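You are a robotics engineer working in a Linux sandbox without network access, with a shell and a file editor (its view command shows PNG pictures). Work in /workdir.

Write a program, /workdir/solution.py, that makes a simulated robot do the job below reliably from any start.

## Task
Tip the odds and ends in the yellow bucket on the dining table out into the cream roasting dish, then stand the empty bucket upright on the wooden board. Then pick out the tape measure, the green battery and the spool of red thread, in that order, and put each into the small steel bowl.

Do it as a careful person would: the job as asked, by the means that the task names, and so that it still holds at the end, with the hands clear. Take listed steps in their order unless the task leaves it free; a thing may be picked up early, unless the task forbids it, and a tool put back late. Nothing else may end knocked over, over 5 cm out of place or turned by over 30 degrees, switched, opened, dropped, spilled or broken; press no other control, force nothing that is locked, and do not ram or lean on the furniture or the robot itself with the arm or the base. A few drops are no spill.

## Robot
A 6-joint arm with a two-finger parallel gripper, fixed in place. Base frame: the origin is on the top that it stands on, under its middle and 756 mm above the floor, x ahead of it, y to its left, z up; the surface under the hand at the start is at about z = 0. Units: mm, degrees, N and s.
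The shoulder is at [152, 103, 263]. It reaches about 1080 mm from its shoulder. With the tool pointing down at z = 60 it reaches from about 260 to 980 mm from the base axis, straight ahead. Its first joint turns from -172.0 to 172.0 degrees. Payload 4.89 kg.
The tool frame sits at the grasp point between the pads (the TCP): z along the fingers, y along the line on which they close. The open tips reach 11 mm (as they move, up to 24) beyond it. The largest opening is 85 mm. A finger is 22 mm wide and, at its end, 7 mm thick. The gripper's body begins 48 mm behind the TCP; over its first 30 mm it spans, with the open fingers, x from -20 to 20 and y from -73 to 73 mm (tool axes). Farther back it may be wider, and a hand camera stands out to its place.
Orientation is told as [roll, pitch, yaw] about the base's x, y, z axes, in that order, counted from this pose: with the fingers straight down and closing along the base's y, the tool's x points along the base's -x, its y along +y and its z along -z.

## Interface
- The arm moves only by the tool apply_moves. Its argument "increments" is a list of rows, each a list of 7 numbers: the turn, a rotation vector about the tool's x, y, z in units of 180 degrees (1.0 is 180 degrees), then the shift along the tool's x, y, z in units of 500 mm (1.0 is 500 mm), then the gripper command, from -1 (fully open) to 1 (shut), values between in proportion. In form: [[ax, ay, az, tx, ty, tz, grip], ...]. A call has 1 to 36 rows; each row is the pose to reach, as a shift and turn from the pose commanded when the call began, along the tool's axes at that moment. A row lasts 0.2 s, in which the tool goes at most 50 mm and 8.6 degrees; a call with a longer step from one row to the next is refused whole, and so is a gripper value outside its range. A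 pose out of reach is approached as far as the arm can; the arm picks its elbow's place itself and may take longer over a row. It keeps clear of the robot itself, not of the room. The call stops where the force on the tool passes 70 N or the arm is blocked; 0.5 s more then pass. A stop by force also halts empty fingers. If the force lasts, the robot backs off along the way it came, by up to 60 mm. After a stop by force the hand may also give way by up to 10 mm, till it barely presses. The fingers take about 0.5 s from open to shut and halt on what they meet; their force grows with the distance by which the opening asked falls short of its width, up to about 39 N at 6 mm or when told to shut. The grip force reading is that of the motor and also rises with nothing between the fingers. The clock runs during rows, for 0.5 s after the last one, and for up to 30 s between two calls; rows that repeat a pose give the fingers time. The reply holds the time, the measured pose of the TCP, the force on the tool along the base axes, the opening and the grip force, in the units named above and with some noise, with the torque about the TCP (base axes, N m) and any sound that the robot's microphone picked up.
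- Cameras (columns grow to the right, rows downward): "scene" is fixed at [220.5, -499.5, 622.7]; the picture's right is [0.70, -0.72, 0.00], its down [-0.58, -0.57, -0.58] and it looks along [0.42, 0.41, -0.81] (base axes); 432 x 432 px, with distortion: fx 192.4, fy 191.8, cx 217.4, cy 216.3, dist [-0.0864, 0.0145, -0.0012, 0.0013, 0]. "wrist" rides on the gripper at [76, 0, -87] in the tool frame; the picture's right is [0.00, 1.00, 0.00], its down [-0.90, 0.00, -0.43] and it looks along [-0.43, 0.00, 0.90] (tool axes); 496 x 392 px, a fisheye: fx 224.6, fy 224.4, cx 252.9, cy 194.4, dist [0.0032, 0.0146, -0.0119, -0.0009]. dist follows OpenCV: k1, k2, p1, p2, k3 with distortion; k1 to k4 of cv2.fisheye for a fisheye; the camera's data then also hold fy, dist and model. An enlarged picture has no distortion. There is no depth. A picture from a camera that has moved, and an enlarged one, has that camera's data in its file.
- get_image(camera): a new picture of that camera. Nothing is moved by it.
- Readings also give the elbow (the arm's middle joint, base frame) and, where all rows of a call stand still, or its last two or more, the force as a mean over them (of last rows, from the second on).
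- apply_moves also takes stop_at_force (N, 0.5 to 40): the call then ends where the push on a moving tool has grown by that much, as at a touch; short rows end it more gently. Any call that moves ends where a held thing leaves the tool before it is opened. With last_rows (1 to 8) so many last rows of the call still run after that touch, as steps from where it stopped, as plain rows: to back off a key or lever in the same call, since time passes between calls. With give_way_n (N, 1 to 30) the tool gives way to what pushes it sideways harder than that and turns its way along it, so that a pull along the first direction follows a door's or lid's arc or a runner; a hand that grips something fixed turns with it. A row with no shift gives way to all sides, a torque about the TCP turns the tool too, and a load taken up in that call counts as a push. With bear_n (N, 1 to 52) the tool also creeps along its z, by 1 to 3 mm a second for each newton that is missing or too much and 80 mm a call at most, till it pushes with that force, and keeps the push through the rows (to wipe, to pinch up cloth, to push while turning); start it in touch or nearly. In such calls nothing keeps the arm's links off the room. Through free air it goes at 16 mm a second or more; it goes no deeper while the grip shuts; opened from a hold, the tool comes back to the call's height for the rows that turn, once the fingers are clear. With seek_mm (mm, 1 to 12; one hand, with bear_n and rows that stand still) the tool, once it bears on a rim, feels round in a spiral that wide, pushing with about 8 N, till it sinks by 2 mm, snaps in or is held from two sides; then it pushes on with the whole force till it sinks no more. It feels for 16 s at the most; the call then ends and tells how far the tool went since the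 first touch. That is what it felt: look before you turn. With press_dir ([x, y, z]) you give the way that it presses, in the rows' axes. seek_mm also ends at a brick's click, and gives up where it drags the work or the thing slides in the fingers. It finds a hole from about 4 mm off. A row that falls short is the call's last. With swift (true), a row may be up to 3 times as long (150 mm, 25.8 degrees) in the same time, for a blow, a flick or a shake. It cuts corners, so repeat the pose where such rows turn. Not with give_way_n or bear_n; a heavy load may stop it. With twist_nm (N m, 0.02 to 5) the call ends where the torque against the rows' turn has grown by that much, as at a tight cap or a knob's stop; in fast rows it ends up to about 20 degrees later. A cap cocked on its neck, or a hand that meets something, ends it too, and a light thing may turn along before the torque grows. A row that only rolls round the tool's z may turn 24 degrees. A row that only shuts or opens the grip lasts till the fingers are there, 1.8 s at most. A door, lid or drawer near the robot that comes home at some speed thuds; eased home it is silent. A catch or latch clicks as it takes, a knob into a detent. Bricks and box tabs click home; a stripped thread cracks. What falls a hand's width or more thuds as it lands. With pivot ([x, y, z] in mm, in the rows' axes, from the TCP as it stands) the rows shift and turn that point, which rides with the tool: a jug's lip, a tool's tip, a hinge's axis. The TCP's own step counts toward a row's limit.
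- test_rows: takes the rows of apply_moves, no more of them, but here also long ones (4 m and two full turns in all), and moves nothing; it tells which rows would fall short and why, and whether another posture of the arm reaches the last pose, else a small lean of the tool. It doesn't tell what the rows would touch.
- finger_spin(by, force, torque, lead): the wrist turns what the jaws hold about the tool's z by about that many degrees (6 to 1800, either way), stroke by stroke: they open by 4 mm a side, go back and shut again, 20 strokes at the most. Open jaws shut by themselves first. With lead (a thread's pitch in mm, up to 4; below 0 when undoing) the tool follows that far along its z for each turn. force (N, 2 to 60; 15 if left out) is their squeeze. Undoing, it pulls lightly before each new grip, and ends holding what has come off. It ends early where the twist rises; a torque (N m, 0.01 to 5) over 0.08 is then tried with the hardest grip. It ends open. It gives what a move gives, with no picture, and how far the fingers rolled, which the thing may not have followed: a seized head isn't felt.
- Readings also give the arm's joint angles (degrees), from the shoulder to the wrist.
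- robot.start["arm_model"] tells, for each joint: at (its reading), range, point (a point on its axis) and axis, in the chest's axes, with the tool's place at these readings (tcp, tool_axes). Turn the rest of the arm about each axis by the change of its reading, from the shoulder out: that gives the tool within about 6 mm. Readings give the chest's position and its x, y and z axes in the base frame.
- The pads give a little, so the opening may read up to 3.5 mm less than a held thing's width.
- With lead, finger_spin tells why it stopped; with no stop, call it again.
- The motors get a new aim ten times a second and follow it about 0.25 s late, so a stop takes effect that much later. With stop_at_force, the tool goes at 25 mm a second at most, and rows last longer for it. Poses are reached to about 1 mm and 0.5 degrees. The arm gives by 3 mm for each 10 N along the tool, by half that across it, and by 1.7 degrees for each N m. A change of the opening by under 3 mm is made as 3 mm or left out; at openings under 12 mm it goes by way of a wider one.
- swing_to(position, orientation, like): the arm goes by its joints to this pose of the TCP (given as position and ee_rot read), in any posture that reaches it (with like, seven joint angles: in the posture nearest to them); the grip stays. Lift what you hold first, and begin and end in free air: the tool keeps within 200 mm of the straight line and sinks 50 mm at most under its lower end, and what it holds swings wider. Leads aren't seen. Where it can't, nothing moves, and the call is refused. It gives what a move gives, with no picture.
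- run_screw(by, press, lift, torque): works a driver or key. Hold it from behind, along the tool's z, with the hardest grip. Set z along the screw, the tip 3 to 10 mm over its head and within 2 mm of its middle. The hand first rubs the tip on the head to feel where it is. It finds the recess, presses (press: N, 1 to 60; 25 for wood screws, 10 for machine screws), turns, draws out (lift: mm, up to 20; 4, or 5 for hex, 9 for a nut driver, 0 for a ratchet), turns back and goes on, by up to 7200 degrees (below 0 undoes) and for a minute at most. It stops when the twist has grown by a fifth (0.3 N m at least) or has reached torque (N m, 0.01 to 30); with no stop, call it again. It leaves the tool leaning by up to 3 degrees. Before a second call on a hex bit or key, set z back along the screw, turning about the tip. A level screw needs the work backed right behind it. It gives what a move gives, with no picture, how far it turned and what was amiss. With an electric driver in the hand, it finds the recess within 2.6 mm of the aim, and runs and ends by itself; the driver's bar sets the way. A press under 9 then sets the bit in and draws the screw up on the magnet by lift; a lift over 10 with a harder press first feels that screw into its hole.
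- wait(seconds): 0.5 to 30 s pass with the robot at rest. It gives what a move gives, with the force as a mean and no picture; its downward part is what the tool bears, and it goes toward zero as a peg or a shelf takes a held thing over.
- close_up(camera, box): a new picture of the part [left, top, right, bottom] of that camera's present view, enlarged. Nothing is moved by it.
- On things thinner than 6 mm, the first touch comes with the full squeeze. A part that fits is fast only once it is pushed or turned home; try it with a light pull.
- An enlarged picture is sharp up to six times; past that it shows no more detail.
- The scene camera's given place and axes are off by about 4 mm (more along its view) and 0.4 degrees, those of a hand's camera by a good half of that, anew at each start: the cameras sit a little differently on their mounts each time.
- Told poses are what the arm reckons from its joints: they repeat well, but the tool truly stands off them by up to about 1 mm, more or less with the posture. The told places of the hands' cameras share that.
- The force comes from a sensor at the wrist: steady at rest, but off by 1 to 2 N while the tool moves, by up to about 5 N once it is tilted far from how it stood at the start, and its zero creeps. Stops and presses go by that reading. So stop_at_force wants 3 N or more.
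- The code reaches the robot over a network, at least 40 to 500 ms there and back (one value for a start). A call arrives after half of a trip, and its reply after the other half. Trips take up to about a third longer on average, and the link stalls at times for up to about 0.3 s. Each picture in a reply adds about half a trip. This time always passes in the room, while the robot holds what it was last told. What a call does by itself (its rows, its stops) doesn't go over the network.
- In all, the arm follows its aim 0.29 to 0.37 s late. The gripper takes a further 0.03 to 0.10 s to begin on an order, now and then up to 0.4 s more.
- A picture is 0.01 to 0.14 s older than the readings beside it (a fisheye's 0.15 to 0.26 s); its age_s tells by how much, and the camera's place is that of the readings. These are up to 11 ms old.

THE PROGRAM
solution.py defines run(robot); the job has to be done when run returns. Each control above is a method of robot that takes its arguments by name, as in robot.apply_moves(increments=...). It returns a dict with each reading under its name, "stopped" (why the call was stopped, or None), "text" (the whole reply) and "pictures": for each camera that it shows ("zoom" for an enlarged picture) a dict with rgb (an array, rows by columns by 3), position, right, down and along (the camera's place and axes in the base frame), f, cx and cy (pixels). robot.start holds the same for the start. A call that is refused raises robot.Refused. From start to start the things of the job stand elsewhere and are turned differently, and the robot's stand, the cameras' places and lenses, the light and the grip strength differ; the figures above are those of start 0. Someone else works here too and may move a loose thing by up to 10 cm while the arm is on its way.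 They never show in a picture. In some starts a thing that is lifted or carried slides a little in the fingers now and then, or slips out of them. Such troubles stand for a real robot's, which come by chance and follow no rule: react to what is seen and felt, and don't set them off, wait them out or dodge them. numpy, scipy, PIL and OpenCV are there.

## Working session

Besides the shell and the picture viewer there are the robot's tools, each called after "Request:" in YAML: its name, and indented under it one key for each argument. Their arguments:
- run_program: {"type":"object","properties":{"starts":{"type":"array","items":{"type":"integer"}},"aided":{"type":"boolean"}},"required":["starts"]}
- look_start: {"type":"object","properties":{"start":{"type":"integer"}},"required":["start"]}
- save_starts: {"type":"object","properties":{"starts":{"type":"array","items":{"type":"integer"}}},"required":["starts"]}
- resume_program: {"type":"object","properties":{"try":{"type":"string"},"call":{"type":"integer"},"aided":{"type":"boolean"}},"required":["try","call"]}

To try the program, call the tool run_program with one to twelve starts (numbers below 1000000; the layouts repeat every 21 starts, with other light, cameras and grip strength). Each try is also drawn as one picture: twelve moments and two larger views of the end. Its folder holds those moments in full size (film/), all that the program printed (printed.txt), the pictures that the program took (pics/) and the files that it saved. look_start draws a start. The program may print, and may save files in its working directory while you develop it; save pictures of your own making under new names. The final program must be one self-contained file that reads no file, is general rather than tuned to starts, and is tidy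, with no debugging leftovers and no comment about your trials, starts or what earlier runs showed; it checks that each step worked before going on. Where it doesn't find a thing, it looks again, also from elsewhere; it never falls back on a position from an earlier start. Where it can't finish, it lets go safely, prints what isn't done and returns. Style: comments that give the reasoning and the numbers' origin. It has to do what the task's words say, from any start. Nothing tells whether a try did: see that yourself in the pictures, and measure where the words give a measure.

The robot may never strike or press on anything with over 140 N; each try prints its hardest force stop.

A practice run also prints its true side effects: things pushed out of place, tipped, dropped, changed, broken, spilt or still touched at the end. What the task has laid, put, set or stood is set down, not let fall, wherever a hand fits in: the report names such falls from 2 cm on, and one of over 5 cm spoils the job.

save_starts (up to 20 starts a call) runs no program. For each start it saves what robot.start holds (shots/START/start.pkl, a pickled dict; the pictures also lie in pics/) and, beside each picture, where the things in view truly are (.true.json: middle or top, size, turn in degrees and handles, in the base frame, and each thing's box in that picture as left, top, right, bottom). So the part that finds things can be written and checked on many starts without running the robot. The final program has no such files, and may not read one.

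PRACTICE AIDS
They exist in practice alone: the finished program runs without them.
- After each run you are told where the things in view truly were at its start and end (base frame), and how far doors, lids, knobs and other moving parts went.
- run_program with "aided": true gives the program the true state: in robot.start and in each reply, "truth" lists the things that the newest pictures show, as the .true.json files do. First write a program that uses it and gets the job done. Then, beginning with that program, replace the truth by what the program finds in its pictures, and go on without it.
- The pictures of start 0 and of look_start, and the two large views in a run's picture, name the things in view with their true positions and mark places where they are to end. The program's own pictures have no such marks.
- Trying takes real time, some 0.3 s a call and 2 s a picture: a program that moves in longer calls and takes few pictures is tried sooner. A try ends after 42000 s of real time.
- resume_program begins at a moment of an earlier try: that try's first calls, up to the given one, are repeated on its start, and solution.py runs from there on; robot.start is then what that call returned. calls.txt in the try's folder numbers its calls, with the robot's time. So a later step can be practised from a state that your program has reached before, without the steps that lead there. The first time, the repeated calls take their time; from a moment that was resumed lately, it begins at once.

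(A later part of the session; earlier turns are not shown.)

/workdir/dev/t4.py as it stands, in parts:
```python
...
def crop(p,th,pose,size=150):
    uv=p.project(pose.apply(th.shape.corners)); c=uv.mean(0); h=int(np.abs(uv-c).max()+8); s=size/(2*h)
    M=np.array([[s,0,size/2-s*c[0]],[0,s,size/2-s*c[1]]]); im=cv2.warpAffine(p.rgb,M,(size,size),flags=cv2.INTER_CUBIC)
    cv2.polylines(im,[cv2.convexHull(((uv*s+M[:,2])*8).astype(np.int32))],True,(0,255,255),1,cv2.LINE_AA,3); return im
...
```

View /workdir/dev/ends038.png

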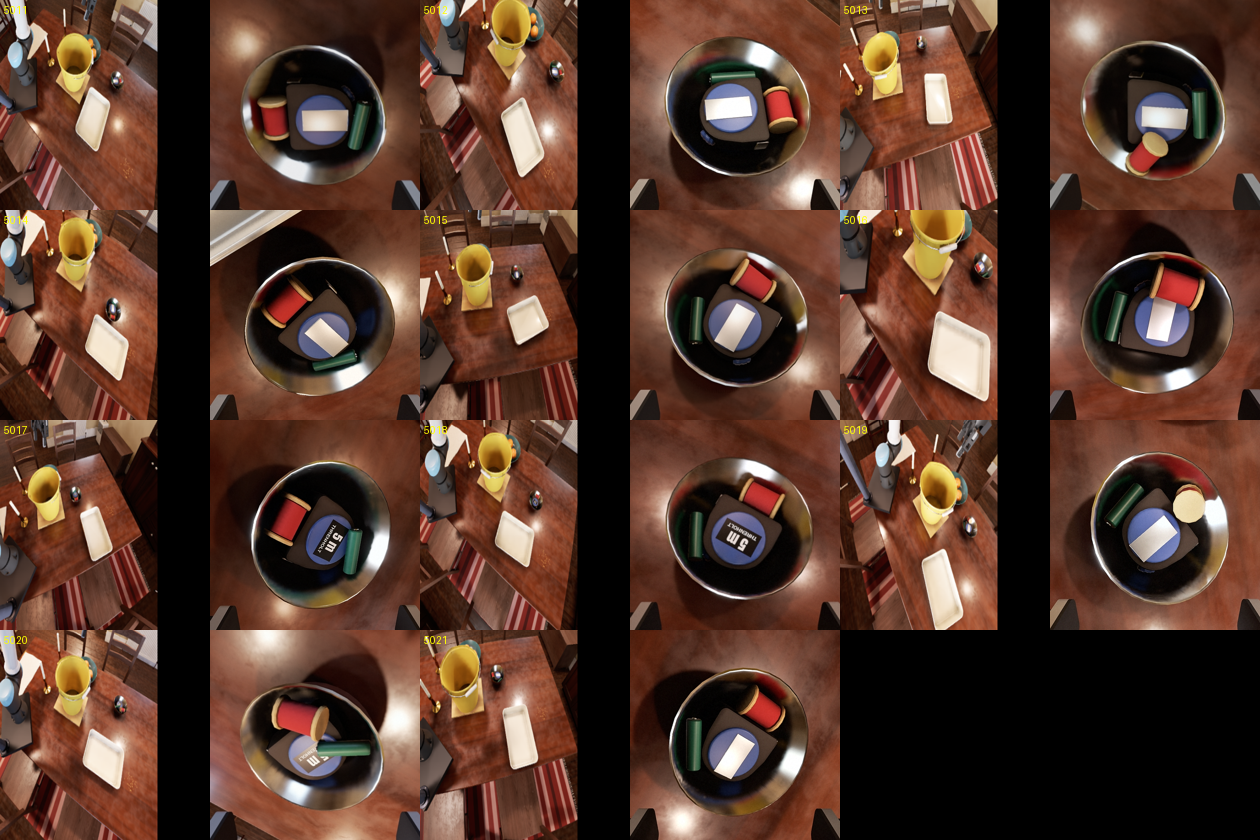

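Request:
run_program:
  starts: [5022,5023,5024,5025,5026,5027,5028,5029,5030,5031]
  aided: false

```text
start 5022: the program ran to its end; ended at 381 s after 179 calls; force stops 0; side effects: none; picture: runs/039_start5022/film.png
truly, at the start (base frame, mm): bucket middle [670.0, -450.0, 133.0], turned 90.0 degrees; roasting dish middle [487.0, 80.0, 30.0], turned -80.0 degrees; bread board middle [330.0, -480.0, 8.0], turned 180.0 degrees; tape measure middle [630.0, -450.0, 37.0], turned 90.0 degrees; prep bowl middle [347.0, -181.0, 30.0], turned -152.0 degrees; battery middle [699.0, -490.0, 11.0], turned 90.0 degrees; spool of thread middle [710.0, -410.0, 24.0], turned 90.0 degrees; bucket handle middle [803.0, -450.0, 238.0], turned to 93.0 degrees (shut 93.0, open -93.0)
truly, at the end (base frame, mm): bucket middle [330.0, -467.0, 149.0], turned 108.0 degrees; roasting dish middle [487.0, 80.0, 30.0], turned -80.0 degrees; tape measure middle [344.0, -189.0, 27.0], turned -33.0 degrees; prep bowl middle [347.0, -185.0, 30.0], turned -153.0 degrees; battery middle [379.0, -208.0, 50.0], turned -85.0 degrees; spool of thread middle [369.0, -150.0, 46.0], turned 58.0 degrees; bucket handle middle [456.0, -426.0, 254.0], turned to 93.0 degrees (shut 93.0, open -93.0); table candle middle [350.0, -780.0, 185.0], turned 90.0 degrees
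truly, parts that move: bucket handle turns from 93 (shut) to -93 (open) degrees: 93 at the start, 93 to 93 on the way, 93 at the end
Done.

start 5023: the program ran to its end; ended at 400 s after 177 calls; force stops 0; side effects: none; picture: runs/039_start5023/film.png
truly, at the start (base frame, mm): bucket middle [304.0, -262.0, 133.0], turned -45.0 degrees; roasting dish middle [702.0, -459.0, 30.0], turned -140.0 degrees; bread board middle [523.0, 0.0, 8.0], turned 45.0 degrees; tape measure middle [332.0, -233.0, 37.0], turned -45.0 degrees; prep bowl middle [896.0, -309.0, 30.0], turned 179.0 degrees; battery middle [255.0, -254.0, 11.0], turned -45.0 degrees; spool of thread middle [304.0, -318.0, 24.0], turned -45.0 degrees; table candle middle [297.0, 198.0, 185.0], turned -45.0 degrees; bucket handle middle [210.0, -355.0, 238.0], turned to 93.0 degrees (shut 93.0, open -93.0)
truly, at the end (base frame, mm): bucket middle [514.0, -4.0, 149.0], turned -35.0 degrees; roasting dish middle [702.0, -459.0, 30.0], turned -140.0 degrees; bread board middle [523.0, 0.0, 8.0], turned 45.0 degrees; tape measure middle [891.0, -302.0, 26.0], turned -145.0 degrees; prep bowl middle [893.0, -306.0, 30.0], turned 178.0 degrees; battery middle [897.0, -260.0, 38.0], turned 35.0 degrees; spool of thread middle [912.0, -340.0, 49.0], turned -57.0 degrees; bucket handle middle [438.0, -113.0, 254.0], turned to 93.0 degrees (shut 93.0, open -93.0)
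truly, parts that move: bucket handle turns from 93 (shut) to -93 (open) degrees: 93 at the start, 65.8 to 93 on the way, 93 at the end
Done.

start 5024: the program ran to its end; ended at 366 s after 192 calls; force stops 0; side effects: none; picture: runs/039_start5024/film.png
truly, at the start (base frame, mm): bucket middle [304.0, -332.0, 133.0], turned -45.0 degrees; roasting dish middle [587.0, -587.0, 30.0], turned -45.0 degrees; bread board middle [523.0, -71.0, 8.0], turned 45.0 degrees; tape measure middle [332.0, -304.0, 37.0], turned -45.0 degrees; prep bowl middle [839.0, -304.0, 30.0], turned 54.0 degrees; battery middle [255.0, -325.0, 11.0], turned -45.0 degrees; spool of thread middle [304.0, -389.0, 24.0], turned -45.0 degrees; bucket handle middle [210.0, -426.0, 238.0], turned to 93.0 degrees (shut 93.0, open -93.0)
truly, at the end (base frame, mm): bucket middle [528.0, -73.0, 149.0], turned 53.0 degrees; roasting dish middle [587.0, -587.0, 30.0], turned -45.0 degrees; bread board middle [523.0, -71.0, 8.0], turned 45.0 degrees; tape measure middle [835.0, -304.0, 27.0], turned -87.0 degrees; prep bowl middle [839.0, -303.0, 30.0], turned 53.0 degrees; battery middle [800.0, -281.0, 31.0], turned -27.0 degrees; spool of thread middle [879.0, -292.0, 49.0], turned 178.0 degrees; bucket handle middle [635.0, -152.0, 254.0], turned to 93.0 degrees (shut 93.0, open -93.0)
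truly, parts that move: bucket handle turns from 93 (shut) to -93 (open) degrees: 93 at the start, 65.7 to 93 on the way, 93 at the end
Done.

start 5025: the program ran to its end; ended at 338 s after 175 calls; force stops 0; side effects: none; picture: runs/039_start5025/film.png
truly, at the start (base frame, mm): bucket middle [304.0, -262.0, 133.0], turned -45.0 degrees; roasting dish middle [644.0, -467.0, 30.0], turned 72.0 degrees; bread board middle [523.0, 0.0, 8.0], turned 45.0 degrees; tape measure middle [332.0, -233.0, 37.0], turned -45.0 degrees; prep bowl middle [890.0, -257.0, 30.0], turned -145.0 degrees; battery middle [255.0, -254.0, 11.0], turned -45.0 degrees; spool of thread middle [304.0, -318.0, 24.0], turned -45.0 degrees; table candle middle [297.0, 198.0, 185.0], turned -45.0 degrees; table candle middle [509.0, 410.0, 185.0], turned -45.0 degrees; orange middle [733.0, 174.0, 34.0]; orange middle [717.0, 238.0, 35.0]; orange middle [805.0, 147.0, 38.0]
truly, at the end (base frame, mm): bucket middle [520.0, -3.0, 149.0], turned -48.0 degrees; roasting dish middle [644.0, -467.0, 30.0], turned 72.0 degrees; bread board middle [523.0, 0.0, 8.0], turned 45.0 degrees; tape measure middle [884.0, -251.0, 26.0], turned -141.0 degrees; prep bowl middle [886.0, -255.0, 30.0], turned -143.0 degrees; battery middle [898.0, -210.0, 40.0], turned -109.0 degrees; spool of thread middle [912.0, -288.0, 41.0], turned 131.0 degrees; bucket handle middle [422.0, -92.0, 254.0], turned to 93.0 degrees (shut 93.0, open -93.0)
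truly, parts that move: bucket handle turns from 93 (shut) to -93 (open) degrees: 93 at the start, 73.2 to 93 on the way, 93 at the end
Done.

start 5026: the program ran to its end; ended at 389 s after 183 calls; force stops 0; side effects: none; picture: runs/039_start5026/film.png
truly, at the start (base frame, mm): bucket middle [304.0, -332.0, 133.0], turned -45.0 degrees; roasting dish middle [620.0, -503.0, 30.0], turned -118.0 degrees; bread board middle [523.0, -71.0, 8.0], turned 45.0 degrees; tape measure middle [332.0, -304.0, 37.0], turned -45.0 degrees; prep bowl middle [918.0, -236.0, 30.0], turned 107.0 degrees; battery middle [255.0, -325.0, 11.0], turned -45.0 degrees; spool of thread middle [304.0, -389.0, 24.0], turned -45.0 degrees; bucket handle middle [210.0, -426.0, 238.0], turned to 93.0 degrees (shut 93.0, open -93.0)
truly, at the end (base frame, mm): bucket middle [526.0, -75.0, 149.0], turned 14.0 degrees; roasting dish middle [620.0, -503.0, 30.0], turned -118.0 degrees; bread board middle [523.0, -71.0, 8.0], turned 45.0 degrees; tape measure middle [913.0, -231.0, 27.0], turned -135.0 degrees; prep bowl middle [915.0, -235.0, 30.0], turned 109.0 degrees; battery middle [882.0, -258.0, 27.0], turned 33.0 degrees; spool of thread middle [944.0, -265.0, 44.0], turned -54.0 degrees; bucket handle middle [559.0, -203.0, 254.0], turned to 93.0 degrees (shut 93.0, open -93.0)
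truly, parts that move: bucket handle turns from 93 (shut) to -93 (open) degrees: 93 at the start, 72.9 to 93 on the way, 93 at the end
Done.

start 5027: the program ran to its end; ended at 418 s after 216 calls; force stops 0; side effects: none; picture: runs/039_start5027/film.png
truly, at the start (base frame, mm): bucket middle [304.0, -262.0, 133.0], turned -45.0 degrees; roasting dish middle [647.0, -539.0, 30.0], turned -137.0 degrees; bread board middle [523.0, 0.0, 8.0], turned 45.0 degrees; tape measure middle [332.0, -233.0, 37.0], turned -45.0 degrees; prep bowl middle [820.0, -309.0, 30.0], turned 155.0 degrees; battery middle [255.0, -254.0, 11.0], turned -45.0 degrees; spool of thread middle [304.0, -318.0, 24.0], turned -45.0 degrees; bucket handle middle [210.0, -355.0, 238.0], turned to 93.0 degrees (shut 93.0, open -93.0)
truly, at the end (base frame, mm): bucket middle [514.0, 3.0, 149.0], turned -55.0 degrees; roasting dish middle [647.0, -539.0, 30.0], turned -137.0 degrees; bread board middle [523.0, 0.0, 8.0], turned 45.0 degrees; tape measure middle [820.0, -311.0, 27.0], turned -23.0 degrees; prep bowl middle [823.0, -307.0, 30.0], turned 155.0 degrees; battery middle [850.0, -340.0, 30.0], turned -16.0 degrees; spool of thread middle [841.0, -276.0, 55.0], turned 3.0 degrees; bucket handle middle [405.0, -74.0, 254.0], turned to 93.0 degrees (shut 93.0, open -93.0)
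truly, parts that move: bucket handle turns from 93 (shut) to -93 (open) degrees: 93 at the start, 65.8 to 93 on the way, 93 at the end
Done.

start 5028: the program ran to its end; ended at 409 s after 177 calls; force stops 0; side effects: none; picture: runs/039_start5028/film.png
truly, at the start (base frame, mm): bucket middle [304.0, -332.0, 133.0], turned -45.0 degrees; roasting dish middle [663.0, -523.0, 30.0], turned -31.0 degrees; bread board middle [523.0, -71.0, 8.0], turned 45.0 degrees; tape measure middle [332.0, -304.0, 37.0], turned -45.0 degrees; prep bowl middle [899.0, -243.0, 30.0], turned 113.0 degrees; battery middle [255.0, -325.0, 11.0], turned -45.0 degrees; spool of thread middle [304.0, -389.0, 24.0], turned -45.0 degrees; bucket handle middle [210.0, -426.0, 238.0], turned to 93.0 degrees (shut 93.0, open -93.0)
truly, at the end (base frame, mm): bucket middle [516.0, -61.0, 149.0], turned 64.0 degrees; roasting dish middle [663.0, -523.0, 30.0], turned -31.0 degrees; bread board middle [523.0, -71.0, 8.0], turned 45.0 degrees; tape measure middle [900.0, -239.0, 27.0], turned 164.0 degrees; prep bowl middle [899.0, -244.0, 30.0], turned 112.0 degrees; battery middle [910.0, -199.0, 40.0], turned -21.0 degrees; spool of thread middle [886.0, -283.0, 45.0], turned 80.0 degrees; bucket handle middle [635.0, -119.0, 254.0], turned to 93.0 degrees (shut 93.0, open -93.0)
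truly, parts that move: bucket handle turns from 93 (shut) to -93 (open) degrees: 93 at the start, 58.8 to 93 on the way, 93 at the end
Done.

start 5029: the program ran to its end; ended at 490 s after 230 calls; force stops 0; side effects: none; picture: runs/039_start5029/film.png
truly, at the start (base frame, mm): bucket middle [304.0, -262.0, 133.0], turned -45.0 degrees; roasting dish middle [587.0, -516.0, 30.0], turned -45.0 degrees; bread board middle [523.0, 0.0, 8.0], turned 45.0 degrees; tape measure middle [332.0, -233.0, 37.0], turned -45.0 degrees; prep bowl middle [1001.0, -116.0, 30.0], turned -117.0 degrees; battery middle [255.0, -254.0, 11.0], turned -45.0 degrees; spool of thread middle [304.0, -318.0, 24.0], turned -45.0 degrees; bucket handle middle [210.0, -355.0, 238.0], turned to 93.0 degrees (shut 93.0, open -93.0)
truly, at the end (base frame, mm): bucket middle [516.0, -5.0, 149.0], turned -15.0 degrees; roasting dish middle [587.0, -516.0, 30.0], turned -45.0 degrees; bread board middle [523.0, 0.0, 8.0], turned 45.0 degrees; tape measure middle [998.0, -117.0, 27.0], turned -70.0 degrees; prep bowl middle [1002.0, -115.0, 30.0], turned -117.0 degrees; battery middle [956.0, -110.0, 39.0], turned -14.0 degrees; spool of thread middle [1033.0, -94.0, 56.0], turned 122.0 degrees; bucket handle middle [481.0, -133.0, 254.0], turned to 93.0 degrees (shut 93.0, open -93.0)
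truly, parts that move: bucket handle turns from 93 (shut) to -93 (open) degrees: 93 at the start, 66.2 to 93 on the way, 93 at the end
Done.

start 5030: the program ran to its end; ended at 530 s after 257 calls; force stops 0; side effects: none; picture: runs/039_start5030/film.png
truly, at the start (base frame, mm): bucket middle [304.0, -262.0, 133.0], turned -45.0 degrees; roasting dish middle [694.0, -518.0, 30.0], turned 129.0 degrees; bread board middle [523.0, 0.0, 8.0], turned 45.0 degrees; tape measure middle [332.0, -233.0, 37.0], turned -45.0 degrees; prep bowl middle [985.0, -303.0, 30.0], turned 3.0 degrees; battery middle [255.0, -254.0, 11.0], turned -45.0 degrees; spool of thread middle [304.0, -318.0, 24.0], turned -45.0 degrees; bucket handle middle [210.0, -355.0, 238.0], turned to 93.0 degrees (shut 93.0, open -93.0)
truly, at the end (base frame, mm): bucket middle [517.0, -1.0, 149.0], turned -54.0 degrees; roasting dish middle [696.0, -522.0, 30.0], turned 128.0 degrees; bread board middle [523.0, 0.0, 8.0], turned 45.0 degrees; tape measure middle [983.0, -307.0, 27.0], turned -19.0 degrees; prep bowl middle [984.0, -303.0, 30.0], turned 1.0 degrees; battery middle [1005.0, -345.0, 41.0], turned -69.0 degrees; spool of thread middle [944.0, -283.0, 56.0], turned -18.0 degrees; bucket handle middle [409.0, -78.0, 254.0], turned to 93.0 degrees (shut 93.0, open -93.0)
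truly, parts that move: bucket handle turns from 93 (shut) to -93 (open) degrees: 93 at the start, 69 to 93 on the way, 93 at the end
Trying again: the fingers haven't closed on the tape measure
Done.

start 5031: the program ran to its end; ended at 394 s after 179 calls; force stops 0; side effects: none; picture: runs/039_start5031/film.png
truly, at the start (base frame, mm): bucket middle [339.0, -297.0, 133.0], turned -45.0 degrees; roasting dish middle [608.0, -518.0, 30.0], turned -134.0 degrees; bread board middle [559.0, -35.0, 8.0], turned 45.0 degrees; tape measure middle [368.0, -269.0, 37.0], turned -45.0 degrees; prep bowl middle [791.0, -278.0, 30.0], turned 101.0 degrees; battery middle [290.0, -290.0, 11.0], turned -45.0 degrees; spool of thread middle [339.0, -354.0, 24.0], turned -45.0 degrees; table candle middle [332.0, 163.0, 185.0], turned -45.0 degrees; orange middle [768.0, 138.0, 34.0]
truly, at the end (base frame, mm): bucket middle [543.0, -41.0, 149.0], turned -52.0 degrees; roasting dish middle [608.0, -518.0, 30.0], turned -134.0 degrees; bread board middle [559.0, -35.0, 8.0], turned 45.0 degrees; tape measure middle [788.0, -274.0, 28.0], turned 159.0 degrees; prep bowl middle [789.0, -279.0, 30.0], turned 99.0 degrees; battery middle [808.0, -246.0, 45.0], turned 71.0 degrees; spool of thread middle [770.0, -316.0, 48.0], turned 37.0 degrees; bucket handle middle [438.0, -122.0, 254.0], turned to 93.0 degrees (shut 93.0, open -93.0)
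truly, parts that move: bucket handle turns from 93 (shut) to -93 (open) degrees: 93 at the start, 68.8 to 93 on the way, 93 at the end
Done.
```

```bash
cd /workdir && cmp solution.py runs/039_start5031/solution.py && echo "same file as run 039"; grep -h "Trying\|Stopped" runs/038_*/printed.txt runs/039_*/printed.txt; python3 - <<'E'
import glob
from PIL import Image, ImageDraw
M=Image.new('RGB',(200*6,200*4))
for k,s in enumerate(range(5022,5032)):
    d=f'runs/039_start{s}/'
    a=Image.open(sorted(glob.glob(d+'film/*.png'))[-1]).convert('RGB'); w,h=a.size
    m=min(w,h); a=a.crop(((w-m)//2,0,(w+m)//2,m)).resize((200,200))
    b=Image.open(sorted(glob.glob(d+'pics/*zoom*.png'))[-1]).convert('RGB').resize((200,200))
    ImageDraw.Draw(a).text((4,4),str(s),fill='yellow')
    M.paste(a,(400*(k%3),200*(k//3))); M.paste(b,(400*(k%3)+200,200*(k//3)))
M.save('dev/ends039.png')
E
```

```text
same file as run 039
Trying again: the fingers haven't closed on the tape measure
```

View /workdir/dev/ends039.png

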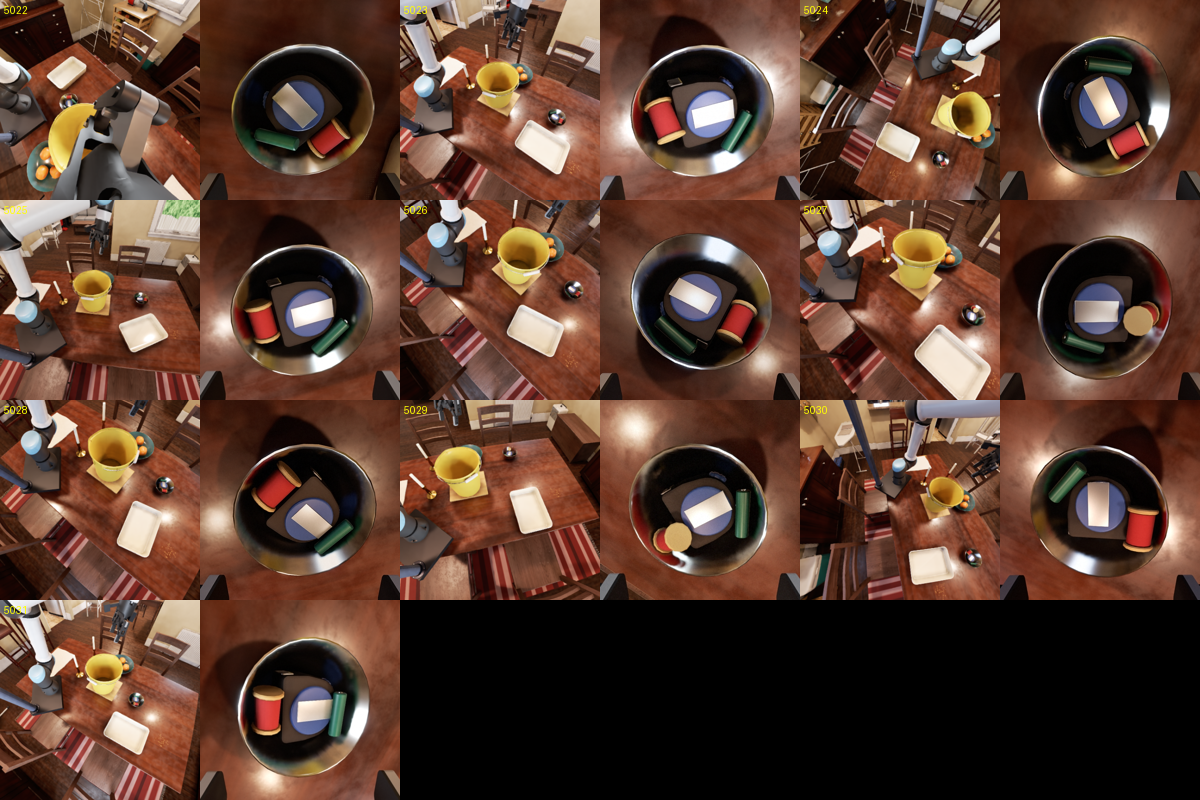

